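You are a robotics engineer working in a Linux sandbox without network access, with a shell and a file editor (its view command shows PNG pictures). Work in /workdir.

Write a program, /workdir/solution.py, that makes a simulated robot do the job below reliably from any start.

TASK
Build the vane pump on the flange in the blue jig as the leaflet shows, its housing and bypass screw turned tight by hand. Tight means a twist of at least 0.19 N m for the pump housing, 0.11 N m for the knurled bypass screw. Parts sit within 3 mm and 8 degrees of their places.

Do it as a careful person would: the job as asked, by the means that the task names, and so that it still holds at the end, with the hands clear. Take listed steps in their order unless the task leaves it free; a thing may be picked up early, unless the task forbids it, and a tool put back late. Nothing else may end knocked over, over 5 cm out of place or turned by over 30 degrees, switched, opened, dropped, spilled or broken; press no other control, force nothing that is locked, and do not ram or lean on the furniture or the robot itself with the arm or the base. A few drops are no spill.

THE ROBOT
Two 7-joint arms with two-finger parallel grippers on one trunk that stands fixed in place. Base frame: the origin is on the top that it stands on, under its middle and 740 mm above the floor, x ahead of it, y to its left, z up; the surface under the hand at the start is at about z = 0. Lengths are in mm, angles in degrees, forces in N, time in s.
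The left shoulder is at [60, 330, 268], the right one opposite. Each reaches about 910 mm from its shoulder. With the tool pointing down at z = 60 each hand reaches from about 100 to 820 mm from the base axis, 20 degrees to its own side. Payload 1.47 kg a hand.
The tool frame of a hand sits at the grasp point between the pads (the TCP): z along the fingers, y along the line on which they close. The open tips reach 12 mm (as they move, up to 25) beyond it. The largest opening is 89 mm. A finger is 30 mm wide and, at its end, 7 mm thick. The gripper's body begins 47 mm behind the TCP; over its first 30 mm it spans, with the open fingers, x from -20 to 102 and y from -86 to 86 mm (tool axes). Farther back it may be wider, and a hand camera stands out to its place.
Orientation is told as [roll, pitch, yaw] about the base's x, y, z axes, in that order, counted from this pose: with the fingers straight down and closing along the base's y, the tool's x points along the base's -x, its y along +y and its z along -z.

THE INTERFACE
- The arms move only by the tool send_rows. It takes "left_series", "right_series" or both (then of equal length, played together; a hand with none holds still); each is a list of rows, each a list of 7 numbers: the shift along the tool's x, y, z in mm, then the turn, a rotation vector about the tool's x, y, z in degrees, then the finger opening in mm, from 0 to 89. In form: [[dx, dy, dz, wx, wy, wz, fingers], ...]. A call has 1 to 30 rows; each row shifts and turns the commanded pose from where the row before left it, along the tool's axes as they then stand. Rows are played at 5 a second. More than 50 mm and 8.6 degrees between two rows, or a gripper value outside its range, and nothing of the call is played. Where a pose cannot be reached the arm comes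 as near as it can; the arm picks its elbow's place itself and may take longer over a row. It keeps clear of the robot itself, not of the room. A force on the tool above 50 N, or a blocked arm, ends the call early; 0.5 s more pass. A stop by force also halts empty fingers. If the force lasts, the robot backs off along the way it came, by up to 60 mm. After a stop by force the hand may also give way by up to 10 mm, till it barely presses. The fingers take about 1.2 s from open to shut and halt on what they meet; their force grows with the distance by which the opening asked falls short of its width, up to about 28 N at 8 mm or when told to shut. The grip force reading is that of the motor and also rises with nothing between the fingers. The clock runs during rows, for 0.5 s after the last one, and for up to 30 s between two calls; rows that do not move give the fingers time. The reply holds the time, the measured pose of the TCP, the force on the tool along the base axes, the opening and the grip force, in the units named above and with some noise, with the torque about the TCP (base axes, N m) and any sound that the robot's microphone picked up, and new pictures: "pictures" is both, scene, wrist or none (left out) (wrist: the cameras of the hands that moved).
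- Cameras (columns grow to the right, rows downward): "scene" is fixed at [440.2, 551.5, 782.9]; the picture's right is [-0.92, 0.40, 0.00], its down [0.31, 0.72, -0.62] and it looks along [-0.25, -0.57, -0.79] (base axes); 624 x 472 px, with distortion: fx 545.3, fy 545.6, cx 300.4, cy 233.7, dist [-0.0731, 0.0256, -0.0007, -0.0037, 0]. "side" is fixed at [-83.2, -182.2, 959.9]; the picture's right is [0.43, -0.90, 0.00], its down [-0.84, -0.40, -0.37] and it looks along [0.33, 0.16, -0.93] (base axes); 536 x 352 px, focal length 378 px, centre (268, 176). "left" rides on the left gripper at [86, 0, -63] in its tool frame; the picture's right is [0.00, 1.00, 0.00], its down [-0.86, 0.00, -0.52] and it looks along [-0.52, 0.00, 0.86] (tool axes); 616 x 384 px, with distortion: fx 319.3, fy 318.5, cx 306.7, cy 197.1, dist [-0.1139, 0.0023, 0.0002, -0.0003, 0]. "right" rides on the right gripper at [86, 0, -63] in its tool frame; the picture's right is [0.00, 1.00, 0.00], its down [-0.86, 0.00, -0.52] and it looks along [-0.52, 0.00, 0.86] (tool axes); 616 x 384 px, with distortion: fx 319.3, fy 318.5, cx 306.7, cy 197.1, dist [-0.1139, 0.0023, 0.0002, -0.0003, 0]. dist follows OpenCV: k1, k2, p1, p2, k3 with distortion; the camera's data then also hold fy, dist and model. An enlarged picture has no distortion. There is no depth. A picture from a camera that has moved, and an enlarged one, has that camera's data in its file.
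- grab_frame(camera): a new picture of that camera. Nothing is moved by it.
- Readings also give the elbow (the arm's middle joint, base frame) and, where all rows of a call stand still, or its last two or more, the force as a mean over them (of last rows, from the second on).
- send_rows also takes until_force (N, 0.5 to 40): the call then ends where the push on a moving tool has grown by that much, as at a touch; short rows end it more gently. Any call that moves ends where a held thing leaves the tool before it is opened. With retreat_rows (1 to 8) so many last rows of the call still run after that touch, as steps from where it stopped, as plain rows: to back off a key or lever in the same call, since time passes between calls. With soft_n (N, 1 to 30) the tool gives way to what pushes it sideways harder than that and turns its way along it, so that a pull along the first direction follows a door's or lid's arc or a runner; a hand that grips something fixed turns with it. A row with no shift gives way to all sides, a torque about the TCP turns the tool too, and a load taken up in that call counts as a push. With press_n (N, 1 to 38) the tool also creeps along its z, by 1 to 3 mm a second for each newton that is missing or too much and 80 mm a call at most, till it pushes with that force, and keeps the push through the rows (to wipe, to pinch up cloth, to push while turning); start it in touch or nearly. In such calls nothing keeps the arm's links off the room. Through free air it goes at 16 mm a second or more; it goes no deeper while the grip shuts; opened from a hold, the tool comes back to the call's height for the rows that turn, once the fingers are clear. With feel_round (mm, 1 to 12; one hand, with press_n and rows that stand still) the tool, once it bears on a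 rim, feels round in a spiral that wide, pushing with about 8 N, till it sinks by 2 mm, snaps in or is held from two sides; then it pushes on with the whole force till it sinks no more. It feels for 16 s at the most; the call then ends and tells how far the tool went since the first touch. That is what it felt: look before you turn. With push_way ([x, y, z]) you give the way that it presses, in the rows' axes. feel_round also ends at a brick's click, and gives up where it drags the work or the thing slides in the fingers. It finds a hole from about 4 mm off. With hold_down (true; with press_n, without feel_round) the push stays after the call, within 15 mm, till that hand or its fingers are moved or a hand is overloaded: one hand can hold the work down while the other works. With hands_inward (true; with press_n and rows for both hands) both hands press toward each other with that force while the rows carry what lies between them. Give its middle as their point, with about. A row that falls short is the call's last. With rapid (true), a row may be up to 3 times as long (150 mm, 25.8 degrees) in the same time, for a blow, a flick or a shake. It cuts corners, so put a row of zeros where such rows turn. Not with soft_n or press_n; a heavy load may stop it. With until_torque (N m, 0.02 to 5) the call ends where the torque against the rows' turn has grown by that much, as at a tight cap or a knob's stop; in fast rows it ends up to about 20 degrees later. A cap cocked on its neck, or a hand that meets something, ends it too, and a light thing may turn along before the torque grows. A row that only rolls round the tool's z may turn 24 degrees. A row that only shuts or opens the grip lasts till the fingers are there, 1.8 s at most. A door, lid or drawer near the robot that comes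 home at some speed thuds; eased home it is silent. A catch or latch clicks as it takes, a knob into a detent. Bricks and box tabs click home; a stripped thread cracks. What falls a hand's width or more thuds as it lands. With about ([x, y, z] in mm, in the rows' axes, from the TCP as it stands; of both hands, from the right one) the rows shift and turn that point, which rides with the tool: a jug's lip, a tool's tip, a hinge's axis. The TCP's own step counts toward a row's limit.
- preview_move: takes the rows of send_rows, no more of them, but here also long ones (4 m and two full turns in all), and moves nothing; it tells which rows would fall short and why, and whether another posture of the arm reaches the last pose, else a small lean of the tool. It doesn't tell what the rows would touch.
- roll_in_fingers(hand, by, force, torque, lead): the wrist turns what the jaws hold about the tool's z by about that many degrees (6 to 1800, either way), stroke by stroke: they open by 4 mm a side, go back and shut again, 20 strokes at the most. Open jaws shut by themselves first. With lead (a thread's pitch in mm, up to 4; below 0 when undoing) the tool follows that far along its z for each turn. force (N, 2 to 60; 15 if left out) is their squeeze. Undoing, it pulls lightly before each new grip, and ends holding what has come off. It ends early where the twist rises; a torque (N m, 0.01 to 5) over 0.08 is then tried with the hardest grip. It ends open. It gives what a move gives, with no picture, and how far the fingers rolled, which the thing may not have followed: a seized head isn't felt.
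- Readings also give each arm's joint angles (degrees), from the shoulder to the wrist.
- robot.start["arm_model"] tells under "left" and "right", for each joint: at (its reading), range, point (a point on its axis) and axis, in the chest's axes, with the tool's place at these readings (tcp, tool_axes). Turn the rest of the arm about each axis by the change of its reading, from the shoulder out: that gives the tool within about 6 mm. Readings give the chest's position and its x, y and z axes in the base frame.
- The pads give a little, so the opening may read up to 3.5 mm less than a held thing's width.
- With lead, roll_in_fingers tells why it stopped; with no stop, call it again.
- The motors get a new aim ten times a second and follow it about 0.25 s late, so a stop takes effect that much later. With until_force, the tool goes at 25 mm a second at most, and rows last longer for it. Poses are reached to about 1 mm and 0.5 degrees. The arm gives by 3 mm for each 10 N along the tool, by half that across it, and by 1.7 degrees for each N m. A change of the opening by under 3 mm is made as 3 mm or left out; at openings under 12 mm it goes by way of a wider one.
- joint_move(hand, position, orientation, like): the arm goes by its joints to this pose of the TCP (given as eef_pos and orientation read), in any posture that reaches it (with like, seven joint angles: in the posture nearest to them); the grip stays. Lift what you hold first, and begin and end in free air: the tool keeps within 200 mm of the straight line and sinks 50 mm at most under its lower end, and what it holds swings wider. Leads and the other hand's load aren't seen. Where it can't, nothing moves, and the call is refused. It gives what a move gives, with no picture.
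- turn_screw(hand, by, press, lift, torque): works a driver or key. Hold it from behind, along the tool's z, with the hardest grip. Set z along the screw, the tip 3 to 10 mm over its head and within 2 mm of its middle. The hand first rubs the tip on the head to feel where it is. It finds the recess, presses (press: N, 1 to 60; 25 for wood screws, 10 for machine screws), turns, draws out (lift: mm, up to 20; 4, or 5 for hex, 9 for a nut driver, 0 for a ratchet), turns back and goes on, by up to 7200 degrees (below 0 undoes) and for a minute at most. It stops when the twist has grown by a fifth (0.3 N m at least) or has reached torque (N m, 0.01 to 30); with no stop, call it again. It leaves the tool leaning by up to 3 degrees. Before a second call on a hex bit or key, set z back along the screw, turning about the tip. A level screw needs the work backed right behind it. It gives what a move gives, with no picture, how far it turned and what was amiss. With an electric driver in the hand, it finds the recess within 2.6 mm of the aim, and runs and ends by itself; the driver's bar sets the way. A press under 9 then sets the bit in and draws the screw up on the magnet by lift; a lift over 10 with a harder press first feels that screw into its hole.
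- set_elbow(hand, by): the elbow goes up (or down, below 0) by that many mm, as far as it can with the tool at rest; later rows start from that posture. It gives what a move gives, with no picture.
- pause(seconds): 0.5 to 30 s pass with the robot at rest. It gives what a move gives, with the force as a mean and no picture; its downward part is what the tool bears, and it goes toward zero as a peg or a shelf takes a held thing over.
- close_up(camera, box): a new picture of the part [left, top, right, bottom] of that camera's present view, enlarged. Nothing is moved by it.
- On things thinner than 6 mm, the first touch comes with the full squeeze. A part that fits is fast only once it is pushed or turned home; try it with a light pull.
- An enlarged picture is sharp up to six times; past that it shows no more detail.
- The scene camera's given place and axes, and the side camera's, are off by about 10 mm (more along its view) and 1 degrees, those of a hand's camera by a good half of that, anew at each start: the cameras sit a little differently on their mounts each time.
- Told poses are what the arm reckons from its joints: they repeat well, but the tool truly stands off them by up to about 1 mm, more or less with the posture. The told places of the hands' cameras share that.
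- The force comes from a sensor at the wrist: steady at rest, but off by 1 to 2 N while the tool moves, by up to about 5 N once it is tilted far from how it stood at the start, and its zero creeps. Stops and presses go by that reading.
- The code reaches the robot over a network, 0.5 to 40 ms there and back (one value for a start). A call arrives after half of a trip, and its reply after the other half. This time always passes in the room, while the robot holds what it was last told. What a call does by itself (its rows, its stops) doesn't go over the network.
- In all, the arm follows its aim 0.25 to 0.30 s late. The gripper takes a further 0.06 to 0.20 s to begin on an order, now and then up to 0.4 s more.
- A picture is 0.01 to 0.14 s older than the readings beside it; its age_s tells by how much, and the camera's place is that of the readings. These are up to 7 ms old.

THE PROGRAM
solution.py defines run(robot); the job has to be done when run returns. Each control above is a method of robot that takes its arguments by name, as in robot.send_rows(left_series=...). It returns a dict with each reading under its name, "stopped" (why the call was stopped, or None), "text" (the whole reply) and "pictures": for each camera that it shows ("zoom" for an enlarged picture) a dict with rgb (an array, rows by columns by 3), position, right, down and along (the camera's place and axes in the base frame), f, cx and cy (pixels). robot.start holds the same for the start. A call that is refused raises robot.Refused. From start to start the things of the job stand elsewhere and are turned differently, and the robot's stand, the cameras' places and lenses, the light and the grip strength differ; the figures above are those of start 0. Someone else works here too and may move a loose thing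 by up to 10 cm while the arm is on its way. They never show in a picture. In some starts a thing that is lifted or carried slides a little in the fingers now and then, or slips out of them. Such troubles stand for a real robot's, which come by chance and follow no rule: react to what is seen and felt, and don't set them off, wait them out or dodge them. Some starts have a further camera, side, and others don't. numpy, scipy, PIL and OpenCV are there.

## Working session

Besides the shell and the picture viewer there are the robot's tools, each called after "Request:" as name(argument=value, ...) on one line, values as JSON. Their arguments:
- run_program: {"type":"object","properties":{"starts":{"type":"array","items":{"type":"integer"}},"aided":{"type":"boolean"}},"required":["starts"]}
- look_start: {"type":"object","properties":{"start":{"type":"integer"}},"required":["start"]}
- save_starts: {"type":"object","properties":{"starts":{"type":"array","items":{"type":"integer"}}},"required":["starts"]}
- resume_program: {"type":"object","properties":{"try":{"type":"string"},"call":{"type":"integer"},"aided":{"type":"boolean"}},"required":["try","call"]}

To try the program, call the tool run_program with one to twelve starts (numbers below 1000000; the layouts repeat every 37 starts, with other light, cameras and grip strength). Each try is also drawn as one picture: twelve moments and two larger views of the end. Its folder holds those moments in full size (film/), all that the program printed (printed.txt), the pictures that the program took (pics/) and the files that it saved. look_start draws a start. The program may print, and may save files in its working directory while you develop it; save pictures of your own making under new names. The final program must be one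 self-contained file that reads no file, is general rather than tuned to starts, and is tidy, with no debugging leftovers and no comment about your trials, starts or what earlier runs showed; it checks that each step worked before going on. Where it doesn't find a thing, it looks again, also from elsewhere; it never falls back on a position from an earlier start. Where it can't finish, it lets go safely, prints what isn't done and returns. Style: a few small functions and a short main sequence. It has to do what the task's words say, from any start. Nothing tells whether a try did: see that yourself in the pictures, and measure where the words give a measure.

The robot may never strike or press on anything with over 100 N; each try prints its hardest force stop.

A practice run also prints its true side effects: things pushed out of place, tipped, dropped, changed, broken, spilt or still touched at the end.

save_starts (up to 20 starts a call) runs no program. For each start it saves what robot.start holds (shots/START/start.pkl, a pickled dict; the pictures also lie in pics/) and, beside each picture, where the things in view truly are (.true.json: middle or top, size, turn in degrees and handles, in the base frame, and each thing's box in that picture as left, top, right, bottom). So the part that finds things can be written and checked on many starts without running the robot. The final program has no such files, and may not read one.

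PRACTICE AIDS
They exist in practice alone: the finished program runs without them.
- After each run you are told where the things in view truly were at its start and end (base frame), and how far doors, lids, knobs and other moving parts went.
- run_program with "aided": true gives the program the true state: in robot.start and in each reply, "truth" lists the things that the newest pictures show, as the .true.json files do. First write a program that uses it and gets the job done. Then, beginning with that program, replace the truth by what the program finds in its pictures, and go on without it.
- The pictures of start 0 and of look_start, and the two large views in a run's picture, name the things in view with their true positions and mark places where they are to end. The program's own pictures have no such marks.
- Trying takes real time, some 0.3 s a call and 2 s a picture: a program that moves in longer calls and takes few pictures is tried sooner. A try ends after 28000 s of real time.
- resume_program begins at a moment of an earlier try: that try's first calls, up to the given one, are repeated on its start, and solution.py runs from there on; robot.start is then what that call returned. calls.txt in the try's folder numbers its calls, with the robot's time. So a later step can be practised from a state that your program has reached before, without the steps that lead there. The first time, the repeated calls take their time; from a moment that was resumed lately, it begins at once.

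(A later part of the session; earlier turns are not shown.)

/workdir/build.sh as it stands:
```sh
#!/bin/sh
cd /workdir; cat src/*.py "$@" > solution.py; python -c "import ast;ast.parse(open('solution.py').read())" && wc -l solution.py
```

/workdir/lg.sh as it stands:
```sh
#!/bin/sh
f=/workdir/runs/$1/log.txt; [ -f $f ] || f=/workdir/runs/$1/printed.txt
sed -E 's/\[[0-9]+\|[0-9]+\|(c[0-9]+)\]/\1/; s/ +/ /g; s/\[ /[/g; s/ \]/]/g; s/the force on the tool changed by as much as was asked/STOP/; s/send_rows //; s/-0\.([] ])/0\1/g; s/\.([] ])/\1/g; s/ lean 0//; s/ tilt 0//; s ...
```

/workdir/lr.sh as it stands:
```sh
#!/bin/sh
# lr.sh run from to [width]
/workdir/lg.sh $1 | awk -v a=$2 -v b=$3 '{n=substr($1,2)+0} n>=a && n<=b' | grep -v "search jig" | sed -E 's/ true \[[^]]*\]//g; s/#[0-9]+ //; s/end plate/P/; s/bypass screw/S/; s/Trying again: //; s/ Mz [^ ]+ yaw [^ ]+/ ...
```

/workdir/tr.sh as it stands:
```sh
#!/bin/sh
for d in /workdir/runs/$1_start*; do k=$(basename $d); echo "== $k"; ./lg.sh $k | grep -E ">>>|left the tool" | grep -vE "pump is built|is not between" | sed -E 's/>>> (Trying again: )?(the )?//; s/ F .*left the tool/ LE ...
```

Request:
run_program(starts=[2,16,29,5], aided=true)

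```text
start 2: the program ran to its end; ended at 931 s after 401 calls; force stops 0; side effects: none; picture: runs/037_start2/film.png
truly, at the start (base frame, mm): carbon end plate middle [426.0, 534.0, 10.0], turned -76.0 degrees; slotted rotor middle [214.0, 236.0, 11.0], turned 179.0 degrees; cam ring middle [293.0, 543.0, 19.0], turned -109.0 degrees; carbon end plate middle [415.0, 383.0, 13.0], turned -11.0 degrees; pump housing middle [413.0, 11.0, 34.0], turned 119.0 degrees; knurled bypass screw middle [443.0, -67.0, 12.0], turned -103.0 degrees; leaflet middle [579.0, 166.0, 133.0], turned -91.0 degrees; kitting board middle [340.0, 446.0, 4.0], turned -102.0 degrees; kitting board middle [214.0, -66.0, 12.0], turned -121.0 degrees
truly, at the end (base frame, mm): carbon end plate middle [300.0, 180.0, 49.0], turned 90.0 degrees; slotted rotor middle [300.0, 180.0, 64.0], turned -44.0 degrees; cam ring middle [300.0, 180.0, 64.0], turned -90.0 degrees; carbon vane middle [310.0, 190.0, 64.0], turned 45.0 degrees; carbon vane middle [383.0, 130.0, 2.0], turned -93.0 degrees; carbon vane middle [158.0, -58.0, 19.0], turned -32.0 degrees; carbon vane middle [137.0, -92.0, 19.0], turned -32.0 degrees; carbon end plate middle [415.0, 383.0, 13.0], turned -11.0 degrees; pump housing middle [413.0, 10.0, 34.0], turned 120.0 degrees; knurled bypass screw middle [443.0, -67.0, 12.0], turned -103.0 degrees
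Stopped, as the vane 2 could not be fitted. Not done: vane 2, vane 3, vane 4, upper end plate, housing, bypass screw.

start 16: the program ran to its end; ended at 1961 s after 843 calls; force stops 0; side effects: wp housing on the floor; picture: runs/037_start16/film.png
truly, at the start (base frame, mm): carbon end plate middle [326.0, 370.0, 11.0], turned -167.0 degrees; slotted rotor middle [260.0, 467.0, 11.0], turned 75.0 degrees; cam ring middle [163.0, 67.0, 11.0], turned -37.0 degrees; carbon vane middle [245.0, -72.0, 19.0], turned 2.0 degrees; carbon vane middle [246.0, -112.0, 19.0], turned 2.0 degrees; carbon vane middle [248.0, -152.0, 19.0], turned 2.0 degrees; carbon vane middle [249.0, -192.0, 19.0], turned 2.0 degrees; carbon end plate middle [410.0, 192.0, 5.0], turned 9.0 degrees; pump housing middle [421.0, -84.0, 39.0], turned -92.0 degrees; knurled bypass screw middle [163.0, -267.0, 12.0], turned -167.0 degrees; kitting board middle [300.0, -131.0, 12.0], turned -88.0 degrees; leaflet middle [613.0, 65.0, 133.0], turned -89.0 degrees; kitting board middle [248.0, 266.0, 4.0], turned -88.0 degrees; brass elbow middle [591.0, -426.0, 12.0], turned -83.0 degrees; brass elbow middle [591.0, -475.0, 12.0], turned 178.0 degrees; parts bin middle [640.0, -450.0, 30.0], turned -90.0 degrees
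truly, at the end (base frame, mm): carbon end plate middle [300.0, 80.0, 49.0], turned -91.0 degrees; slotted rotor middle [300.0, 79.0, 64.0], turned 135.0 degrees; cam ring middle [300.0, 79.0, 64.0], turned 90.0 degrees; carbon vane middle [309.0, 89.0, 64.0], turned 44.0 degrees; carbon vane middle [290.0, 70.0, 64.0], turned 46.0 degrees; carbon vane middle [290.0, 89.0, 64.0], turned 137.0 degrees; carbon vane middle [310.0, 70.0, 64.0], turned -45.0 degrees; carbon end plate middle [300.0, 80.0, 80.0], turned -90.0 degrees; pump housing middle [-410.0, -742.0, -706.0], turned -89.0 degrees; knurled bypass screw middle [163.0, -267.0, 12.0], turned -167.0 degrees
Stopped, as the housing could not be fitted. Not done: housing, bypass screw.

start 29: the program ran to its end; ended at 1454 s after 798 calls; force stops 0; side effects: wp vane3 is still touched; picture: runs/037_start29/film.png
truly, at the start (base frame, mm): carbon end plate middle [404.0, -204.0, 5.0], turned 46.0 degrees; slotted rotor middle [409.0, 159.0, 11.0], turned -34.0 degrees; cam ring middle [259.0, 86.0, 19.0], turned -163.0 degrees; carbon vane middle [192.0, -317.0, 19.0], turned -6.0 degrees; carbon vane middle [187.0, -357.0, 19.0], turned -6.0 degrees; carbon vane middle [183.0, -397.0, 19.0], turned -6.0 degrees; carbon vane middle [179.0, -437.0, 19.0], turned -6.0 degrees; carbon end plate middle [127.0, -38.0, 5.0], turned 150.0 degrees; pump housing middle [324.0, -325.0, 42.0], turned 21.0 degrees; knurled bypass screw middle [367.0, -438.0, 12.0], turned -26.0 degrees; leaflet middle [607.0, -147.0, 133.0], turned -80.0 degrees; kitting board middle [194.0, 94.0, 4.0], turned -51.0 degrees; kitting board middle [238.0, -383.0, 12.0], turned -96.0 degrees
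truly, at the end (base frame, mm): carbon end plate middle [404.0, -204.0, 5.0], turned 46.0 degrees; slotted rotor middle [300.0, -120.0, 64.0], turned -135.0 degrees; cam ring middle [300.0, -120.0, 64.0], turned -91.0 degrees; carbon vane middle [290.0, -110.0, 64.0], turned 136.0 degrees; carbon vane middle [309.0, -98.0, 77.0], turned -44.0 degrees; carbon vane middle [310.0, -111.0, 64.0], turned 44.0 degrees; carbon vane middle [252.0, -696.0, 388.0], turned 125.0 degrees; carbon end plate middle [300.0, -120.0, 49.0], turned -90.0 degrees; pump housing middle [324.0, -325.0, 42.0], turned 21.0 degrees; knurled bypass screw middle [367.0, -438.0, 12.0], turned -26.0 degrees
Stopped, as the vane 2 could not be fitted. Not done: vane 2, vane 3, vane 4, upper end plate, housing, bypass screw.

start 5: the program ran to its end; ended at 1612 s after 757 calls; force stops 0; side effects: wp rotor was dropped, not set down; wp ring was dropped, not set down; picture: runs/037_start5/film.png
truly, at the start (base frame, mm): carbon end plate middle [426.0, 231.0, 5.0], turned -152.0 degrees; slotted rotor middle [268.0, 214.0, 19.0], turned 153.0 degrees; cam ring middle [202.0, 256.0, 19.0], turned 145.0 degrees; carbon vane middle [204.0, -110.0, 19.0], turned -10.0 degrees; carbon vane middle [197.0, -150.0, 19.0], turned -10.0 degrees; carbon vane middle [190.0, -189.0, 19.0], turned -10.0 degrees; carbon vane middle [183.0, -229.0, 19.0], turned -10.0 degrees; carbon end plate middle [380.0, 442.0, 5.0], turned -52.0 degrees; pump housing middle [382.0, -116.0, 39.0], turned -23.0 degrees; knurled bypass screw middle [402.0, -209.0, 12.0], turned -151.0 degrees; kitting board middle [246.0, -179.0, 12.0], turned -100.0 degrees; leaflet middle [595.0, 14.0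, 133.0], turned -89.0 degrees; kitting board middle [253.0, 271.0, 4.0], turned -104.0 degrees
truly, at the end (base frame, mm): carbon end plate middle [300.0, 80.0, 80.0], turned 90.0 degrees; slotted rotor middle [300.0, 80.0, 64.0], turned 45.0 degrees; cam ring middle [300.0, 80.0, 64.0], turned 91.0 degrees; carbon end plate middle [300.0, 80.0, 49.0], turned 90.0 degrees; pump housing middle [300.0, 80.0, 68.0], turned 93.0 degrees; knurled bypass screw middle [300.0, 8.0, 33.0], turned 146.0 degrees
The pump is built.
```

```bash
cd /workdir && ./build.sh && grep -h PROBE runs/037_*/log.txt; ./tr.sh 037 24
```

```text
1612 solution.py
[1290|1633|c585] PROBE housing [[94.0], [94.0], [94.0], 0.1, 0.19, 0.28, [93.0], [93.0]]
[1602|1932|c743] PROBE bypass screw [[146.0], [146.0], [146.0], 0.16, [146.0], [146.0]]
== 037_start16
c87 DROP end plate [337 166 150];c120 DROP rotor [293 439 143];c193 DROP vane [300 63 230];c252 DROP vane [324 14 222];c368 DROP housing [424 -86 148];c451 no housing is to be seen;c526 no housing is to be seen;c559 no housing is to be seen;c604 no housing is to be seen;c633 no housing is to be seen;c685 no housing is to be seen;c727 no housing is to be seen;c765 no housing is to be seen;c806 no housing is to be seen;c807 Stopped, as the housing could not be fitted Not done: housing, bypass screw.;
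== 037_start2
c105 DROP rotor [302 176 166];c139 no hand could grip the rotor where it lay;c268 DROP vane [242 55 157];c279 no hand could grip the vane where it lay;c289 no hand could grip the vane where it lay;c299 no hand could grip the vane where it lay;c322 no hand could grip the vane where it lay;c332 no hand could grip the vane where it lay;c342 no hand could grip the vane where it lay;c354 [311.7 46 27.6] LEFT ;c382 DROP vane [334 107 238];c399 Stopped, as the vane 2 could not be fitted Not done: vane 2, vane 3, vane 4, upper en;
== 037_start29
c124 DROP cam ring [280 29 153];c183 DROP vane [314 -106 160];c295 vane 2 is not seen on its seat;c396 DROP vane [510 -294 323];c444 vane is no longer where it was;c571 no vane is to be seen;c628 no vane is to be seen;c676 no vane is to be seen;c715 no vane is to be seen;c771 no hand could grip the vane where it lay;c776 no hand could grip the vane where it lay;c781 Stopped, as the vane 2 could not be fitted Not done: vane 2, vane 3, vane 4, upper en;
== 037_start5
c137 DROP rotor [287 182 176];c170 DROP cam ring [304 196 159];c197 joint_move [422.3 151.5 180.3] LEFT ;c239 DROP vane [260 -80 187];c294 DROP vane [278 52 157];c429 joint_move [314.5 51.8 151.6] LEFT ;c451 DROP end plate [396 71 134];
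```

```bash
cd /workdir && ./lr.sh 037_start2 266 400 130; echo; ./lr.sh 037_start29 180 300 130
```

```text
c268 >>> DROP vane [242 55 157]
c270 >>> the vane is not between the fingers
c274 recognise vane 2 [248 55 0] 0.45 [255 59 7] lean 114 err [1 0 -0] yaw -1 tilt 56
c274 GRIP vane left slant 0 yaw -105
c279 >>> no hand could grip the vane where it lay
c284 recognise vane 2 [255 59 0] 0.59 [265 41 2] lean 86 err [1 -0 0] yaw 2 tilt 90
c284 GRIP vane left slant 0 yaw -0
c288 UF3 [276 41 28] F [0 -0 0] w 0 STOP 
c289 >>> no hand could grip the vane where it lay
c294 recognise vane 2 [265 41 0] 0.63 [279 37 2] lean 92 err [0 -0 0] yaw 1 tilt 90
c294 GRIP vane left slant 0 yaw 165
c298 UF3 [290 34 27] F [0 -0 1] w 0 STOP 
c299 >>> no hand could grip the vane where it lay
c304 recognise vane 2 [279 37 0] 0.65 [292 29 2] lean 93 err [0 -1 0] yaw 1 tilt 90
c304 GRIP vane left slant 90 yaw 70
c306 search vane 0.62 [-0 -0 0 0 0 -0] [292 29 2] lean 93 err [0 -1 0] tilt 90
c310 UF3 [299 46 26] F [0 -0 1] w 20 STOP 
c312 >>> the vane is not between the fingers
c317 recognise vane 2 [293 29 0] 0.68 [286 32 1] lean 88 err [0 -0 -0] yaw 1 tilt 90
c317 GRIP vane left slant 0 yaw -30
c321 UF3 [277 38 28] F [0 -0 1] w 0 STOP 
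c322 >>> no hand could grip the vane where it lay
c327 recognise vane 2 [286 32 0] 0.57 [272 35 2] lean 92 err [1 -1 0] yaw 1 tilt 90
c327 GRIP vane left slant 0 yaw 15
c331 UF3 [282 37 28] F [0 -0 1] w 0 STOP 
c332 >>> no hand could grip the vane where it lay
c337 recognise vane 2 [272 35 0] 0.67 [291 24 2] lean 87 err [0 -0 0] yaw 1 tilt 90
c337 GRIP vane left slant 0 yaw -0
c341 UF3 [302 24 28] F [0 0 1] w 0 STOP 
c342 >>> no hand could grip the vane where it lay
c347 recognise vane 2 [291 24 0] 0.65 [306 29 2] lean 87 err [0 -1 0] yaw 1 tilt 90
c347 GRIP vane left slant 90 yaw -106
c349 search vane 0.52 [0 -0 0 0 0 1] [306 28 2] lean 93 err [0 -1 0] yaw 2 tilt 90
c353 UF3 [311 46 26] F [0 -0 0] w 20 STOP 
c354  [311 46 27] F [0 -0 1] w 0 the held thing left the tool 
c355 >>> the vane is not between the fingers
c360 recognise vane 2 [307 28 0] 0.60 [319 24 2] lean 87 err [0 -0 0] yaw 1 tilt 90
c360 GRIP vane left slant 90 yaw 71
c362 search vane 0.63 [-0 0 0 0 0 -0] [319 24 2] lean 87 err [0 -0 0] yaw 1 tilt 90
c366 UF3 [314 10 26] F [0 -0 1] w 20 STOP 
c373 search vane 0.39 [0 -2 0 0 0 2] [329 77 183] lean 40 err [-0 1 1] yaw 3 tilt 37
c382 >>> DROP vane [334 107 238]
c384 >>> the vane is not between the fingers
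c391 recognise vane 2 [335 119 10] 0.24 [325 142 24] lean 57 err [15 -47 -39] yaw -6
c395 scan vane 2 1.57@384,128 0.73@501,86 0.64@242,84 0.62@348,252
c399 recognise vane 2 [384 128 0] 0.57 [383 129 2] lean 92 err [0 -1 0] yaw -1 tilt 90
c399 >>> Stopped, as the vane 2 could not be fitted Not done: vane 2, vane 3, vane 4, upper P, housing, S.

c180 refused joint_move  [478 -187 294] [-23 55 -175] [49 -34 -20 156 74 -6 -68]
c183 >>> DROP vane [314 -106 160]
c185 >>> the vane is not between the fingers
c191 search rotor 0.73 [0 2 0 0 0 -1] [300 -118 64] err [0 1 0]
c198 search rotor 0.64 [0 -2 0 0 0 0] [300 -121 64] err [0 -1 0]
c203 recognise vane 2 [309 -111 74] 0.12 [310 -108 77] lean 91 err [-0 -8 0] yaw 77 tilt 90
c207 scan vane 2 0.73@243,-58 0.71@526,-106 0.67@346,-227 0.62@532,-62
c211 recognise vane 2 [243 -57 14] 0.00 [248 -55 17] lean 20 err [-41 54 -46] yaw 41
c215 recognise vane 2 [352 -57 14] 0.00 [351 -58 11] lean 15 err [40 41 -65] yaw 18 tilt 90
c219 recognise vane 2 [346 -227 10] 0.00 [347 -231 -2] lean 15 err [57 -121 -66] yaw 45
c223 recognise vane 2 [363 -179 10] 0.00 [362 -161 0] lean 20 err [72 -51 -63] yaw -37
c227 recognise vane 2 [243 -171 10] 0.00 [241 -170 16] lean 24 err [-48 -60 -47] yaw -12
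c231 recognise vane 2 [361 -135 10] 0.20 [347 -131 21] lean 81 err [36 -31 -55] yaw 86 tilt 90
c256 scan vane 10 0.68@51,-720 0.61@538,-208 0.60@84,-689 0.60@69,-702
c261 recognise vane 2 [355 -54 14] 0.00 [350 -59 9] lean 29 err [39 40 -68] yaw 17 tilt 90
c265 recognise vane 2 [249 -54 14] 0.00 [250 -55 15] lean 35 err [-39 54 -48] yaw 8
c269 recognise vane 2 [355 -219 14] 0.00 [348 -226 3] lean 16 err [58 -116 -60] yaw 1
c273 recognise vane 2 [249 -224 14] 0.00 [250 -220 16] lean 15 err [-39 -110 -48] yaw -43
c273 recognise vane 0 [538 -207 34] 0.00 [538 -207 11] err [227 -107 -66] yaw 43 tilt 90
c273 recognise vane 0 [516 -72 36] 0.00 [516 -72 11] err [205 27 -66] yaw 43 tilt 90
c273 GRIP vane right slant 0 yaw 174
c277 search vane 0.45 [1 -0 0 0 0 1] [184 -397 19] err [1 -0 0] yaw 1
c282 refused joint_move  [495 -235 309] [-17 59 -173] [46 -36 -23 156 71 -7 -72]
c283 refused joint_move  [495 -235 309] [-17 59 -173] [46 -36 -23 156 71 -7 -72]
c287 search rotor 0.62 [0 0 0 0 0 -0] [300 -120 64] err [0 -0 0]
c290 UF12 [315 -105 103] F [0 -0 2] w 4 None 
c294 search rotor 0.65 [0 0 0 0 0 -0] [301 -120 64] err [1 -0 0] yaw 1
c295 >>> the vane 2 is not seen on its seat
```

```bash
cd /workdir && ./lr.sh 037_start29 300 800 120 | grep -vE "refused" | awk '!($2=="recognise" && $7<0.3)' | cut -c1-115; tail -12 runs/037_start29/log.txt | cut -c1-150
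```

```text
c301 search rotor 0.73 [-0 2 0 0 0 -1] [300 -118 64] err [0 1 0] yaw -1
c308 search rotor 0.64 [0 -2 0 0 0 0] [301 -121 64] err [1 -1 0]
c313 recognise vane 2 [310 -110 74] 0.11 [310 -106 78] lean 97 err [1 -8 1] yaw 79 tilt 90
c317 scan vane 2 0.71@243,-58 0.69@526,-106 0.63@538,-228 0.63@352,-58
c321 recognise vane 2 [243 -57 14] 0.00 [249 -56 14] lean 17 err [-40 53 -49] yaw 38
c325 recognise vane 2 [352 -57 14] 0.00 [351 -58 12] lean 17 err [41 52 -51] yaw -77
c329 recognise vane 2 [367 -176 0] 0.00 [384 -201 5] lean 85 err [74 -90 -59] yaw -70
c333 recognise vane 2 [348 -227 12] 0.00 [346 -231 -1] lean 8 err [36 -120 -65] yaw -43
c337 recognise vane 2 [246 -99 10] 0.00 [265 -123 -0] lean 84 err [-24 -13 -64] yaw 41
c341 recognise vane 2 [246 -158 10] 0.12 [257 -135 7] lean 30 err [-32 -25 -56] yaw 29
c366 scan vane 10 0.65@78,-700 0.62@594,-522 0.61@58,-716 0.60@538,-208
c371 recognise vane 2 [355 -54 14] 0.00 [350 -59 8] lean 24 err [40 51 -55] yaw -69
c375 recognise vane 2 [249 -54 14] 0.00 [248 -57 9] lean 29 err [-42 52 -54] yaw 37
c379 recognise vane 2 [355 -219 14] 0.21 [346 -231 -1] lean 17 err [36 -120 -65] yaw -45
c383 recognise vane 2 [249 -224 14] 0.00 [250 -220 15] lean 17 err [-39 -110 -48] yaw -38
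c383 recognise vane 0 [538 -207 34] 0.00 [538 -207 11] err [228 -96 -53] yaw -44
c383 recognise vane 0 [516 -72 36] 0.00 [516 -72 11] err [206 38 -53] yaw -44
c383 GRIP vane right slant 0 yaw 174
c388 search vane 0.40 [1 -0 0 0 0 0] [180 -437 19] err [0 -0 0] yaw 1
c396 >>> DROP vane [510 -294 323]
c398 >>> the vane is not between the fingers
c403 recognise vane 2 [528 -287 0] 0.00 [528 -267 6] lean 27 err [218 -156 -57] yaw 53
c403 scan vane 0 
c427 scan vane 10 0.94@243,-296 0.68@78,-700 0.63@538,-208 0.61@34,-731
c427 recognise vane 0 [538 -207 34] 0.00 [538 -207 11] err [228 -96 -53] yaw -44
c427 recognise vane 0 [559 -315 36] 0.00 [559 -315 11] err [316 -18 -3] yaw 56 tilt 90
c427 recognise vane 0 [547 -275 28] 0.00 [547 -275 11] err [237 -164 -53] yaw -44
c431 recognise vane 2 [243 -296 8] 0.55 [243 -297 13] lean 89 err [0 -0 -0] yaw -55 tilt 90
c431 GRIP vane right slant 90 yaw -173
c434 search vane 0.62 [-0 -0 0 0 0 0] [243 -298 13] lean 91 err [0 -1 -0] yaw -55 tilt 90
c444 search vane 0.00 [1 -0 0 0 0 1] [330 -14 180] lean 40 err [0 1 -1] yaw 2 tilt 41
c444 >>> the vane is no longer where it was
c453 recognise vane 2 [330 -15 0] 0.00 [335 -0 7] lean 23 err [6 6 -95] yaw 45 tilt 89
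c457 scan vane 2 0.74@348,-60 0.68@512,-96 0.64@510,-50 0.56@243,-62
c461 recognise vane 2 [348 -60 14] 0.00 [351 -58 10] lean 19 err [41 52 -53] yaw -79
c465 recognise vane 2 [277 -42 10] 0.00 [299 -62 16] lean 32 err [9 47 -47] yaw -54
c469 recognise vane 2 [243 -62 10] 0.00 [248 -57 11] lean 24 err [-41 52 -52] yaw 54
c473 recognise vane 2 [369 -90 0] 0.24 [356 -116 17] lean 7 err [46 -5 -46] yaw 42
c473 recognise vane 0 [510 -50 32] 0.00 [510 -50 11] err [140 32 -92] yaw -76 tilt 89
c478 recognise vane 2 [511 -96 22] -0.03 [529 -87 38] lean 127 err [20 17 -86] yaw -42 tilt 89
c501 scan vane 10 0.67@634,-545 0.60@74,-728 0.57@94,-706 0.57@639,-512
c506 recognise vane 2 [354 -54 14] 0.00 [349 -56 11] lean 29 err [39 54 -52] yaw -82
c510 recognise vane 2 [249 -54 14] 0.00 [249 -57 12] lean 31 err [-40 52 -52] yaw -7
c510 recognise vane 0 [517 -78 36] 0.00 [517 -78 11] err [207 32 -53] yaw -44
c514 recognise vane 2 [355 -219 14] 0.00 [348 -226 4] lean 18 err [-10 -14 -112] yaw 67 tilt 89
c514 recognise vane 0 [519 -104 32] 0.00 [519 -104 11] err [209 7 -53] yaw 1
c518 recognise vane 2 [249 -219 14] 0.00 [250 -225 6] lean 25 err [-0 -14 -110] yaw 53 tilt 89
c541 scan vane 10 0.70@177,536 0.66@364,536 0.63@246,535 0.60@200,535
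c545 recognise vane 2 [177 536 0] 0.12 [165 542 -4] lean 17 err [-143 640 -81] yaw -41 tilt 90
c549 recognise vane 2 [364 536 0] 0.10 [372 539 -8] lean 118 err [63 637 -85] yaw 62 tilt 90
c553 recognise vane 2 [246 535 0] 0.02 [233 541 -2] lean 23 err [-76 639 -79] yaw -51 tilt 90
c557 recognise vane 2 [199 535 0] 0.07 [181 542 -5] lean 28 err [-127 640 -82] yaw 72 tilt 90
c564 recognise vane 2 [72 535 0] 0.00 [86 543 -9] lean 28 err [-222 641 -86] yaw -2 tilt 90
c571 recognise vane 2 [282 535 0] 0.05 [269 539 5] lean 23 err [-39 637 -71] yaw 84 tilt 90
c571 >>> no vane is to be seen
c597 scan vane 10 0.79@182,-708 0.69@650,534 0.64@615,-410 0.64@194,-726
c601 recognise vane 2 [181 -708 0] 0.00 [177 -714 13] lean 24 err [-11 -2 -90] yaw 47 tilt 89
c606 recognise vane 2 [649 533 0] 0.02 [675 544 -3] lean 15 err [366 642 -80] yaw -67 tilt 90
c612 recognise vane 2 [615 -410 0] 0.00 [636 -395 1] lean 32 err [28 19 -101] yaw -51 tilt 89
c617 recognise vane 2 [193 -726 0] 0.00 [202 -717 2] lean 21 err [1 13 -100] yaw 63 tilt 89
c622 recognise vane 2 [673 533 0] 0.05 [699 544 -10] lean 70 err [390 642 -87] yaw -45 tilt 90
c628 recognise vane 2 [613 142 0] 0.00 [609 137 -8] lean 11 err [300 235 -85] yaw -26 tilt 90
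c628 >>> no vane is to be seen
c652 scan vane 10 0.91@504,535 0.74@267,538 0.68@188,538 0.66@476,536
c656 recognise vane 2 [504 535 0] 0.00 [499 535 7] lean 16 err [190 633 -69] yaw -88 tilt 90
c660 recognise vane 2 [267 538 0] 0.04 [257 540 -0] lean 27 err [-51 638 -77] yaw 73 tilt 90
c664 recognise vane 2 [187 538 0] 0.08 [172 541 -3] lean 22 err [-136 639 -80] yaw -82 tilt 90
c668 recognise vane 2 [475 536 0] 0.21 [470 539 -5] lean 79 err [161 637 -82] yaw -43 tilt 90
c672 recognise vane 2 [303 538 0] 0.01 [322 540 -7] lean 28 err [13 638 -84] yaw 77 tilt 90
c676 recognise vane 2 [208 538 0] 0.07 [194 542 -9] lean 24 err [-114 640 -86] yaw 83 tilt 90
c676 >>> no vane is to be seen
c703 scan vane 10 0.79@558,-248 0.78@188,536 0.77@555,-312 0.76@-30,536
c703 recognise vane 0 [558 -248 54] 0.00 [558 -248 11] err [248 -137 -53] yaw -44
c707 recognise vane 2 [187 536 0] 0.12 [179 542 -5] lean 36 err [-129 640 -82] yaw 78 tilt 90
c707 recognise vane 0 [555 -312 30] 0.00 [555 -312 11] err [245 -201 -53] yaw -44
c711 recognise vane 2 [-30 536 0] 0.00 [-37 543 -13] lean 30 err [-346 641 -90] yaw 47 tilt 90
c715 recognise vane 2 [276 536 0] 0.07 [254 540 -0] lean 23 err [-54 638 -77] yaw 78 tilt 90
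c715 recognise vane 0 [550 -209 54] 0.00 [550 -209 11] err [240 -98 -53] yaw 47
c715 >>> no vane is to be seen
c739 scan vane 10 0.70@146,-464 0.60@268,542 0.59@182,544 0.57@57,540
c747 recognise vane 2 [145 -464 8] 0.00 [159 -471 1] lean 23 err [5 -5 -109] yaw 43 tilt 89
c751 recognise vane 2 [268 542 0] 0.06 [244 541 -11] lean 31 err [-64 639 -88] yaw 61 tilt 90
c755 recognise vane 2 [181 544 0] 0.07 [195 542 -9] lean 28 err [-113 640 -86] yaw -81 tilt 90
c759 recognise vane 2 [57 539 0] 0.01 [62 550 3] lean 27 err [-246 648 -73] yaw 62 tilt 90
c763 recognise vane 2 [322 542 0] 0.05 [337 540 -13] lean 28 err [28 638 -90] yaw 75 tilt 90
c771 recognise vane 2 [328 -377 8] 0.36 [335 -377 -3] lean 86 err [0 -5 -114] tilt 89
c771 >>> no hand could grip the vane where it lay
c776 recognise vane 2 [335 -377 8] 0.39 [332 -375 -1] lean 97 err [-9 -2 -112] yaw 84 tilt 89
c776 >>> no hand could grip the vane where it lay
c781 recognise vane 2 [332 -375 8] 0.45 [333 -374 -1] lean 95 err [-6 -4 -111] yaw -79 tilt 89
c781 >>> Stopped, as the vane 2 could not be fitted Not done: vane 2, vane 3, vane 4, upper P, housing, S.
c782 END
[1414|1906|c755]  #135 recognise vane 2 [181.5 544.    0. ] 0.07 [195.3 542.6  -9.3] lean 28 err [-113.7  640.6  -86.3] yaw -81 tilt 90
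[1418|1914|c759]  #136 recognise vane 2 [ 57.  539.5   0. ] 0.01 [ 62.8 550.4   3.6] lean 27 err [-246.2  648.4  -73.4] yaw 62 tilt 90
[1424|1923|c763]  #137 recognise vane 2 [322.5 542.5   0. ] 0.05 [337.6 540.9 -13.4] lean 28 err [ 28.6 638.9 -90.4] yaw 75 tilt 90
[1430|1932|c766]   refused joint_move it found no way there; nothing [ 558. -378.  328.] [-48.  51. 142.] [ 55. -40. -51. 147.  55.  -9. -54.]
[1432|1934|c767]   refused joint_move it found no way there; nothing [ 558. -378.  328.] [-48.  51. 142.] [ 55. -40. -51. 147.  55.  -9. -54.]
[1436|1943|c771]  #138 recognise vane 2 [ 328.5 -377.     8. ] 0.36 [ 335.2 -377.8   -3.6] lean 86 err [   0.2   -5.8 -114.6] yaw 0 tilt 89
[1436|1943|c771] >>> Trying again: no hand could grip the vane where it lay
[1443|1955|c776]  #139 recognise vane 2 [ 335.2 -377.8    8. ] 0.39 [ 332.9 -375.9   -1.4] lean 97 err [  -9.1   -2.9 -112.4] yaw 84 tilt 89
[1443|1955|c776] >>> Trying again: no hand could grip the vane where it lay
[1451|1968|c781]  #140 recognise vane 2 [ 332.9 -375.9    8. ] 0.45 [ 333.2 -374.1   -1.2] lean 95 err [  -6.8   -4.1 -111.2] yaw -79 tilt 89
[1451|1968|c781] >>> Stopped, as the vane 2 could not be fitted. Not done: vane 2, vane 3, vane 4, upper end plate, housing, bypass screw.
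[1454|1973|c782] END
```

```bash
cd /workdir && grep -E "c444\]|c203\]|c313\]|c781\]" runs/037_start29/log.txt | cut -c1-60; cat v1.py; cat src/c_view.py; sed -n '/^def dark_areas/,/^def /p;/^def likeness/,/^def /p' src/d_fit.py
```

```text
[426|542|c203]  #44 recognise vane 2 [ 309.7 -111.    74. ] 
[610|761|c313]  #64 recognise vane 2 [ 310.8 -110.1   74. ] 
[867|1030|c444]  #88 search vane 0.00 [ 1.8 -0.2  0.  -0.   
[867|1030|c444] >>> Trying again: the vane is no longer wher
[1451|1968|c781]  #140 recognise vane 2 [ 332.9 -375.9    8.
[1451|1968|c781] >>> Stopped, as the vane 2 could not be fit
# v1.py out run:case[:p] ...   small montage of logged cases
from dev import *
ims=[];R={}
for a in sys.argv[2:]:
    run,n,*p=a.split(':')
    if run not in R: R[run]=Run(run)
    ims+=R[run].pics(int(n),plain=bool(p))
mont(ims,f'pics/{sys.argv[1]}.png',cols=4,w=270)

# ---------------------------------------------------------------- pictures

class View:
    """A picture with its camera; error is how the camera truly stands off its told pose."""

    def __init__(self, picture, error=HERE, fingers=()):
        self.rgb = np.ascontiguousarray(picture['rgb'], np.uint8)
        self.tones = np.log(self.rgb.astype(np.float32) + 30)
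        axes = Rotation.from_matrix(np.c_[picture['right'], picture['down'], picture['along']]).as_matrix()
        self.told = make_pose(picture['position'], axes)
        self.pose = self.told @ error
        self.focal = np.array([picture['f'], picture.get('fy', picture['f'])])
        self.centre = np.array([picture['cx'], picture['cy']]) - 0.5
        self.size = np.array(self.rgb.shape[1::-1])
        self.dist = picture.get('dist', (0, 0))
        self.field = edge_field(cv2.pyrDown(self.tones))
        self.dark = dark_and_grey(self.tones)
        self.fingers = list(fingers)

    def project(self, points):
        """The pixels of points in the base frame; points far out of sight land far outside."""
        local = (points - self.pose[:3, 3]) @ self.pose[:3, :3]
        flat = local[..., :2] / np.maximum(local[..., 2:], 1e-3)
        spread = np.minimum(flat[..., :1] ** 2 + flat[..., 1:] ** 2, 2.2)
        return flat * (1 + self.dist[0] * spread + self.dist[1] * spread ** 2) * self.focal + self.centre

    def shows(self, points, border=0):
        pixels = self.project(points)
        return ((pixels >= border) & (pixels <= self.size - 1 - border)).all(-1)

    def pixels_per_mm(self, point):
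        return self.focal[0] / max((point - self.pose[:3, 3]) @ self.pose[:3, 2], 1)

    def sample(self, image, points):
        """The values of an image of this view's size at a grid of points."""
        return cv2.remap(image, self.project(points).astype(np.float32), None, cv2.INTER_LINEAR)

    def tints(self):
        """Each pixel's redness, brightness and blueness, counted from those of the bench's green mat."""
        tints = self.tones - self.tones[..., 1:2] * np.float32([1, 0, 1])
        mat = (tints[..., 0] <= np.percentile(tints[..., 0], 30)) & (tints[..., 2] < 0.1)
        return tints - np.median(tints[mat], 0) if mat.any() else tints

    def clear_of(self, solids):
        """An image that is 1 where neither the solids nor the fingers stand in the way."""
        clear = np.ones(self.rgb.shape[:2], np.float32)
        for points in [hull_points(solid) for solid in solids + self.fingers]:
            points = points[(points - self.pose[:3, 3]) @ self.pose[:3, 2] > 20]
            if len(points):
                cv2.fillConvexPoly(clear, cv2.convexHull(np.int32(self.project(points))), 0)
        return cv2.erode(clear, np.ones((5, 5)), borderValue=0)


def dark_and_grey(tones):
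    """Where the picture may show carbon, which takes on some green from the mat on its darker faces."""
    red, green, blue = cv2.split(cv2.GaussianBlur(tones, None, 1))
    return cv2.blur(np.float32((abs(blue - green) < 0.13) & (2 * green - red < 4.87) | (green < 3.95)), (3, 3))


def edge_field(tones, faint=0.02):
    """The edges of a picture as complex numbers: at twice the angle of their normal, and 1 long where they are clear."""
    smooth = cv2.GaussianBlur(tones, None, 0.7)
    field = ((cv2.Sobel(smooth, -1, 1, 0, scale=1 / 8) + 1j * cv2.Sobel(smooth, -1, 0, 1, scale=1 / 8)) ** 2).sum(-1)
    return field / (0.5 * abs(field) + 0.5 * cv2.dilate(abs(field), np.ones((3, 3))) + faint ** 2)
def dark_areas(shape, poses, views, cover):
    """For each pose, the area of the shape's skin outside the cover that the views show dark, and all of that area."""
    skins, point = place_edges(poses, shape.skin), poses[0, :3, 3]
    bare = gap_at(skins[..., :3], solids_near(cover, point, 40)) > 0
    areas = np.array([bare * abs(skins[..., 3:] @ unit(view.pose[:3, 3] - point)) for view in views])
    return (areas * [view.sample(view.dark, skins[..., :3]) for view in views]).sum((0, 2)), areas.sum((0, 2)) + 1


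def dark_share(shape, poses, views, cover):
def likeness(shape, pose, views, cover=()):
    """Near 1 where most of the views show the shape at this pose, else near 0."""
    if dark_share(shape, pose[None], views, cover) < 0.7:
        return 0
    scores = []
    for view in views:
        edges, uncovered = visible_edges(shape, pose, view, cover), len(visible_edges(shape, pose, view))
        if len(edges) > 15:
            weight = len(edges) / (max(len(edges), 0.4 * uncovered) + 5)
            scores.append(weight * agreement(view, place_edges(pose[None], edges), 0.1)[0])
    return median_low(scores or [0])


def best_fit(fits):
```

```bash
cd /workdir && python v1.py m55 037_start29:44:p 037_start29:88:p 037_start29:140:p 037_start29:64:p; cat dev.py; cat src/d_fit.py
```

```text
import glob,pickle,sys,time
for f in sorted(glob.glob('/workdir/src/*.py')): exec(compile(open(f).read(),f,'exec'))
from mont import mont
from scipy.optimize import least_squares
np.set_printoptions(precision=2,suppress=True,linewidth=170)
def mkview(d):
    v=View.__new__(View);v.__dict__.update(d);v.tones=np.log(v.rgb.astype(np.float32)+30);v.dist=(0,0) if v.dist is None else v.dist;v.fingers=d.get('fingers',[]);v.field=edge_field(cv2.pyrDown(v.tones));v.dark=dark_and_grey(v.tones);return v
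def load(run):
    D=pickle.load(open(f'/workdir/runs/{run}/save.pkl','rb'));D['S']=[(t,mkview(d)) for t,d in D['S']];return D
def bgr(v): return v.rgb[...,::-1].copy()
def ortho(v,pose,half,res,z=0):
    a=np.arange(-half,half+1e-6,res);X,Y=np.meshgrid(a,-a)
    return v.sample(v.rgb,place_points(pose,np.c_[X.ravel(),Y.ravel(),0*X.ravel()+z]).reshape(*X.shape,3))[...,::-1].copy()
def draw(v,shape,pose,im=None,cover=(),col=(0,0,255),k=1):
    if im is None: im=cv2.resize(bgr(v),None,fx=k,fy=k,interpolation=cv2.INTER_CUBIC)
    e=place_edges(pose,visible_edges(shape,pose,v,cover))
    for p in (v.project(e[:,:3])+.5)*k-.5: cv2.circle(im,tuple((p*16).round().astype(int)),10,col,-1,cv2.LINE_AA,4)
    return im
def bundle(model,par,obs,reaches,prior=(.5,.1),fix=(),sig=1.5):
    """obs: list of [view,pose]; each view gets its own small pose step."""
    names=[k for k in par if k not in fix];x0=np.array([par[k] for k in names],float);x=x0.copy();steps=np.zeros((len(obs),6))
    mk=lambda x:model(**{**par,**dict(zip(names,x))})
    w0=1/np.repeat(prior,3)
    for reach in reaches:
        sh=mk(x);dP=[(mk(x+1e-6*np.eye(len(x))[i]).edges[:,:3]-sh.edges[:,:3])/1e-6 for i in range(len(x))]
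        n=len(x)+6*len(obs);H=np.zeros((n,n));g=np.zeros(n);R=[]
        for j,(v,pose) in enumerate(obs):
            T=pose@from_step(steps[j]);e=visible_edges(sh._replace(barrels=[]),T,v)
            idx=[np.argmin(abs(sh.edges-a).sum(1)) for a in e]
            s=v.pixels_per_mm(T[:3,3]);pix,nr,f=find_edges(v,place_edges(T,e),max(reach*s,1.5))
            F=lambda T,P:(((v.project(place_points(T,P))-pix)*nr).sum(1)/s)[f]
            P=e[:,:3];r=F(T,P);J=np.zeros((len(r),n))
            for i in range(len(x)): J[:,i]=(F(T,P+1e-3*dP[i][idx])-r)/1e-3
            for i in range(6): J[:,len(x)+6*j+i]=(F(pose@from_step(steps[j]+1e-3*np.eye(6)[i]),P)-r)/1e-3
            w=1/(1+(r/(reach*.25))**2)/.3**2;H+=J.T@(J*w[:,None]);g+=J.T@(w*r);R+=list(r)
        pw=np.r_[np.ones(len(x))/sig**2,np.tile(w0**2,len(obs))];H+=np.diag(pw);g+=pw*np.r_[x-x0,steps.ravel()]
        d=-np.linalg.solve(H,g);x+=d[:len(x)];steps+=d[len(x):].reshape(-1,6)
    print('med res',np.median(np.abs(R)).round(3),{k:round(float(a),2) for k,a in zip(names,x)})
    return mk(x),[p@from_step(s) for (v,p),s in zip(obs,steps)],steps
def consensus(obs,edge_at,A,B,solids=None):
    """mean edge strength over views for edge_at(a,b), linear in a,b"""
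    e0=edge_at(A.mean(),B.mean());da=(edge_at(A.mean()+1e-6,B.mean())-e0)/1e-6;db=(edge_at(A.mean(),B.mean()+1e-6)-e0)/1e-6
    E=e0+(A-A.mean())[None,:,None,None]*da+(B-B.mean())[:,None,None,None]*db;out=0
    for v,T in obs:
        gx=ndimage.gaussian_filter(v.tones,(.7,.7,0),order=(0,1,0));gy=ndimage.gaussian_filter(v.tones,(.7,.7,0),order=(1,0,0))
        pix,nr=edge_pixels(v,place_edges(T,E.reshape(-1,6)));m=pix.reshape(len(B),-1,2).astype(np.float32);nr=nr.reshape(len(B),-1,2)
        g=norm(cv2.remap(gx,m,None,1)*nr[...,:1]+cv2.remap(gy,m,None,1)*nr[...,1:],axis=2)
        out=out+np.sqrt(g).reshape(E.shape[:3]).mean(2)
    return out/len(obs)
def cmap(M,A,B,k=3,name='',top=8):
    pk=(M==ndimage.maximum_filter(M,5));i=np.argwhere(pk);i=i[np.argsort(-M[pk])][:top]
    print(name,[(round(float(A[b]),2),round(float(B[a]),2),round(float(M[a,b]),2)) for a,b in i])
    im=cv2.applyColorMap(cv2.resize((255*(M-M.min())/np.ptp(M)).astype(np.uint8)[::-1],None,fx=k,fy=k),cv2.COLORMAP_INFERNO);return im
class FakeRobot:
    class Refused(Exception): pass
    def __init__(s,k): s.start=pickle.load(open(f'/workdir/shots/{k}/start.pkl','rb'))
KINDS={k.name:k for k in (JIG,BOARD,LEAFLET,PLATE,RING,ROTOR,VANE,HOUSING,SCREW)}
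class Run:
    def __init__(s,run):
        s.name=glob.glob(f'/workdir/runs/{run}*' if '_' not in run else f'/workdir/runs/{run}')[0];D=pickle.load(open(s.name+'/save.pkl','rb'));s.log,s.raw=D['log'],D['views']
    def view(s,i):
        d=dict(s.raw[i]);d['rgb']=cv2.imdecode(d.pop('png'),1);d['fingers']=[Solid(*f) for f in d['fingers']];return mkview(d)
    def case(s,n):
        what,name,pose,frame,ids,spread,cover,r=s.log[n];return KINDS[name],pose,frame,[s.view(i) for i in ids],spread,[Solid(*c) for c in cover],r
    def pics(s,n,plain=False,crop=115):
        K,pose,frame,V,spread,cover,r=s.case(n);out=[]
        for v in V:
            im=(bgr(v) if plain else draw(v,K.shape,r[1],cover=cover))[:,crop:616-crop].copy();cv2.putText(im,f'{s.name[-7:]} #{n} {r[0]:.2f}',(2,18),0,.6,(0,255,255),2);out.append(im)
        return out

# ---------------------------------------------------------------- fitting known shapes to pictures

# Barrels are round walls, whose outline depends on the view. A skin samples the faces of a small, dark thing.
Shape = namedtuple('Shape', 'edges solids barrels skin', defaults=[()])


def arc(radius, z, x=0, y=0, span=(0, 360), pitch=3):
    """Edge samples, each a point and its tangent."""
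    count = max(int(np.radians(span[1] - span[0]) * radius / pitch), int((span[1] - span[0]) / 24), 1)
    angle = np.radians(span[0] + (span[1] - span[0]) * (np.arange(count) + 0.5) / count)
    cos, sin = np.cos(angle), np.sin(angle)
    return np.c_[x + radius * cos, y + radius * sin, z + 0 * cos, -sin, cos, 0 * cos]


def lines(*corners, pitch=2):
    samples = []
    for start, end in zip(np.array(corners, float), np.array(corners[1:], float)):
        count = max(int(norm(end - start) / pitch), 2)
        points = np.linspace(start, end, count + 2)[1:-1]
        samples.append(np.c_[points, np.tile(unit(end - start), (count, 1))])
    return np.vstack(samples)


def rectangle(length, width, z, x=0, y=0, pitch=2):
    return lines(*[(x + i * length / 2, y + j * width / 2, z) for i, j in ((1, 1), (-1, 1), (-1, -1), (1, -1), (1, 1))],
                 pitch=pitch)


def place_edges(pose, edges):
    return np.concatenate([place_points(pose, edges[:, :3]), edges[:, 3:] @ np.swapaxes(pose[..., :3, :3], -1, -2)], -1)


def all_round(times, *edges):
    return np.vstack(place_edges(spin('z', np.arange(times) * 360 / times), np.vstack(edges)))


def place_solids(pose, solids):
    return [solid._replace(pose=pose @ solid.pose) for solid in solids]


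def in_plain_sight(points, eye, solids):
    steps = np.r_[1.5, 3, np.arange(5, 110, 3.5), 120, 135][:, None]
    rays = points[:, None] + unit(eye - points)[:, None] * steps
    return gap_to_solids(np.insert(rays, 3, 0, axis=-1), solids) > -0.3


def visible_edges(shape, pose, view, cover=()):
    """The shape's edges, with the outlines of its barrels, that nothing hides; thinned out where they crowd."""
    eye = (inv(pose) @ view.pose)[:3, 3]
    edges = [shape.edges]
    for x, radius, bottom, top in shape.barrels:
        aside = np.degrees(np.arccos(min(radius / np.hypot(eye[0] - x, eye[1]), 1)))
        for angle in heading(eye - [x, 0, 0]) + np.array([aside, -aside] if aside > 45 else []):
            edges.append(place_edges(shift(x) @ spin('z', angle), lines((radius, 0, bottom), (radius, 0, top))))
    edges = np.vstack(edges)
    edges = edges[view.shows(place_points(pose, edges[:, :3]), 4)]
    edges = edges[abs((unit(eye - edges[:, :3]) * edges[:, 3:]).sum(1)) < 0.96]
    edges = edges[in_plain_sight(edges[:, :3], eye, shape.solids + place_solids(inv(pose), [*cover, *view.fingers]))]
    cells = view.project(place_points(pose, edges[:, :3])) // (1.5 * view.pixels_per_mm(pose[:3, 3]))
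    return edges[np.sort(np.unique(cells, axis=0, return_index=True)[1])]


def edge_pixels(view, edges):
    """The pixels of edge samples, and the edges' normals there."""
    pixels = view.project(edges[..., :3])
    return pixels, unit(view.project(edges[..., :3] + 0.1 * edges[..., 3:]) - pixels)[..., ::-1] * [1, -1]


def find_edges(view, edges, reach):
    """For edge samples, the nearest strong edge within reach (pixels): its place, its normal and whether it is there."""
    pixels, normals = edge_pixels(view, edges)
    across = np.arange(-int(reach) - 5, int(reach) + 6, dtype=float)
    grid = (pixels[:, None, None] + across[:, None, None] * normals[:, None, None]
            + np.arange(-2, 3)[:, None] * (normals[:, ::-1] * [1, -1])[:, None, None])
    strips = cv2.remap(view.tones, grid.reshape(len(edges), -1, 2).astype(np.float32), None, cv2.INTER_LINEAR,
                       borderMode=cv2.BORDER_REPLICATE).reshape(*grid.shape[:3], 3).mean(2)
    slope = norm(ndimage.gaussian_filter1d(strips, 1, axis=1, order=1), axis=2)
    before, here, after = slope[:, :-2], slope[:, 1:-1], slope[:, 2:]
    offsets = across[1:-1] + 0.5 * (before - after) / np.minimum(before - 2 * here + after, -1e-9)
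    merit = np.sqrt(here) * np.exp(-(offsets / reach) ** 2)
    merit *= (here >= before) & (here > after) & (here > 0.012) & (abs(offsets) <= reach)
    offset = np.take_along_axis(offsets, merit.argmax(1)[:, None], 1)
    return pixels + offset * normals, normals, merit.max(1) > 0


def match_edges(shape, pose, view, reach, cover=()):
    """Finds the shape's edges within reach (mm); gives a function of the pose that tells their misses in mm."""
    edges = visible_edges(shape, pose, view, cover)
    if len(edges) < 10:
        return lambda trial: np.zeros(0)
    scale = view.pixels_per_mm(place_points(pose, edges[:, :3]).mean(0))
    pixels, normals, found = find_edges(view, place_edges(pose, edges), max(reach * scale, 1.5))
    points, pixels, normals = edges[found, :3], pixels[found], normals[found]
    return lambda trial: ((view.project(place_points(trial, points)) - pixels) * normals).sum(1) / scale


def robust_fit(misses, start, leeway, reach):
    """Moves the values to where the misses are least; the values themselves spread about zero by the leeway."""
    base = misses(start)
    slopes = np.array([(misses(start + nudge) - base) / 1e-3 for nudge in 1e-3 * np.eye(len(start))]).T
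    stiffness, change = np.diag(1 / np.square(leeway)), 0 * start
    for _ in range(4):
        weighted = slopes.T / (1 + ((base + slopes @ change) / (0.3 * reach)) ** 2) / (0.3 + 0.4 * reach) ** 2
        change = -np.linalg.solve(weighted @ slopes + stiffness, weighted @ base + stiffness @ start)
    return start + change


def refine(shape, pose, frame, views, leeway, cover=(), reach=1):
    """Fits the shape's edges to the views by a step in the frame."""
    step = np.zeros(6)
    for reach in np.geomspace(reach, 0.4, 6):
        misses = [match_edges(shape, moved(pose, frame, step), view, reach, cover) for view in views]
        step = robust_fit(lambda trial: np.concatenate([miss(moved(pose, frame, trial)) for miss in misses]),
                          step, leeway, reach)
    return moved(pose, frame, step)


def agreement(view, edges, blur):
    """How well each set of edge samples agrees with the view's edges, these blurred by so many mm."""
    sigma = blur * view.pixels_per_mm(edges[0, 0, :3]) / 2
    field = cv2.GaussianBlur(np.dstack([view.field.real, view.field.imag]), None, sigma)
    pixels, normals = edge_pixels(view, edges)
    seen = cv2.remap(field, np.float32(pixels / 2), None, cv2.INTER_LINEAR)
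    return ((seen @ [1, 1j]) * (normals @ [1, -1j]) ** 2).real.mean(1)


def dark_areas(shape, poses, views, cover):
    """For each pose, the area of the shape's skin outside the cover that the views show dark, and all of that area."""
    skins, point = place_edges(poses, shape.skin), poses[0, :3, 3]
    bare = gap_at(skins[..., :3], solids_near(cover, point, 40)) > 0
    areas = np.array([bare * abs(skins[..., 3:] @ unit(view.pose[:3, 3] - point)) for view in views])
    return (areas * [view.sample(view.dark, skins[..., :3]) for view in views]).sum((0, 2)), areas.sum((0, 2)) + 1


def dark_share(shape, poses, views, cover):
    return np.divide(*dark_areas(shape, poses, views, cover)) if len(shape.skin) else 1


def likeness(shape, pose, views, cover=()):
    """Near 1 where most of the views show the shape at this pose, else near 0."""
    if dark_share(shape, pose[None], views, cover) < 0.7:
        return 0
    scores = []
    for view in views:
        edges, uncovered = visible_edges(shape, pose, view, cover), len(visible_edges(shape, pose, view))
        if len(edges) > 15:
            weight = len(edges) / (max(len(edges), 0.4 * uncovered) + 5)
            scores.append(weight * agreement(view, place_edges(pose[None], edges), 0.1)[0])
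    return median_low(scores or [0])


def best_fit(fits):
    return max(fits, key=lambda fit: fit[0], default=(0, None))


def breed(score, spread, blurs):
    """The step within the spread that scores best, found by nudging the best ones ever more finely."""
    random = np.random.default_rng(0)
    count = int(np.clip(np.prod(1 + spread / np.repeat([2, 10], 3)), 200, 2000))
    steps = random.triangular(-1, 0, 1, (count, 6)) * spread
    for blur in blurs:
        best = steps[np.argsort(-score(steps, blur))[:20]]
        nudges = random.normal(size=(200, 6)) * np.minimum(spread / 3, blur * np.repeat([0.5, 2], 3))
        steps = np.vstack([best, np.clip(best.repeat(10, 0) + nudges, -spread, spread)])
    return steps[0]


def search(shape, pose, frame, views, spread, cover=()):
    """Looks for the shape within a spread of steps in the frame; gives its likeness and its pose."""
    sights = [(view, visible_edges(shape, pose, view, cover)) for view in views]
    sights = [(view, edges[::len(edges) // 120 + 1]) for view, edges in sights if len(edges) > 10]
    if not sights:
        return 0, pose

    def score(steps, blur):
        poses = moved(pose, frame, steps)
        return (np.mean([agreement(view, place_edges(poses, edges), blur) for view, edges in sights], 0)
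                + dark_share(shape, poses, views, cover))

    spread = np.array(spread, float)
    step = breed(score, spread, np.geomspace(np.clip(spread[:3].max() / 4, 0.8, 2.5), 0.4, 6))
    pose = refine(shape, moved(pose, frame, step), frame @ from_step(step), views, spread / 3 + 0.01, cover)
    return likeness(shape, pose, views, cover), pose
```

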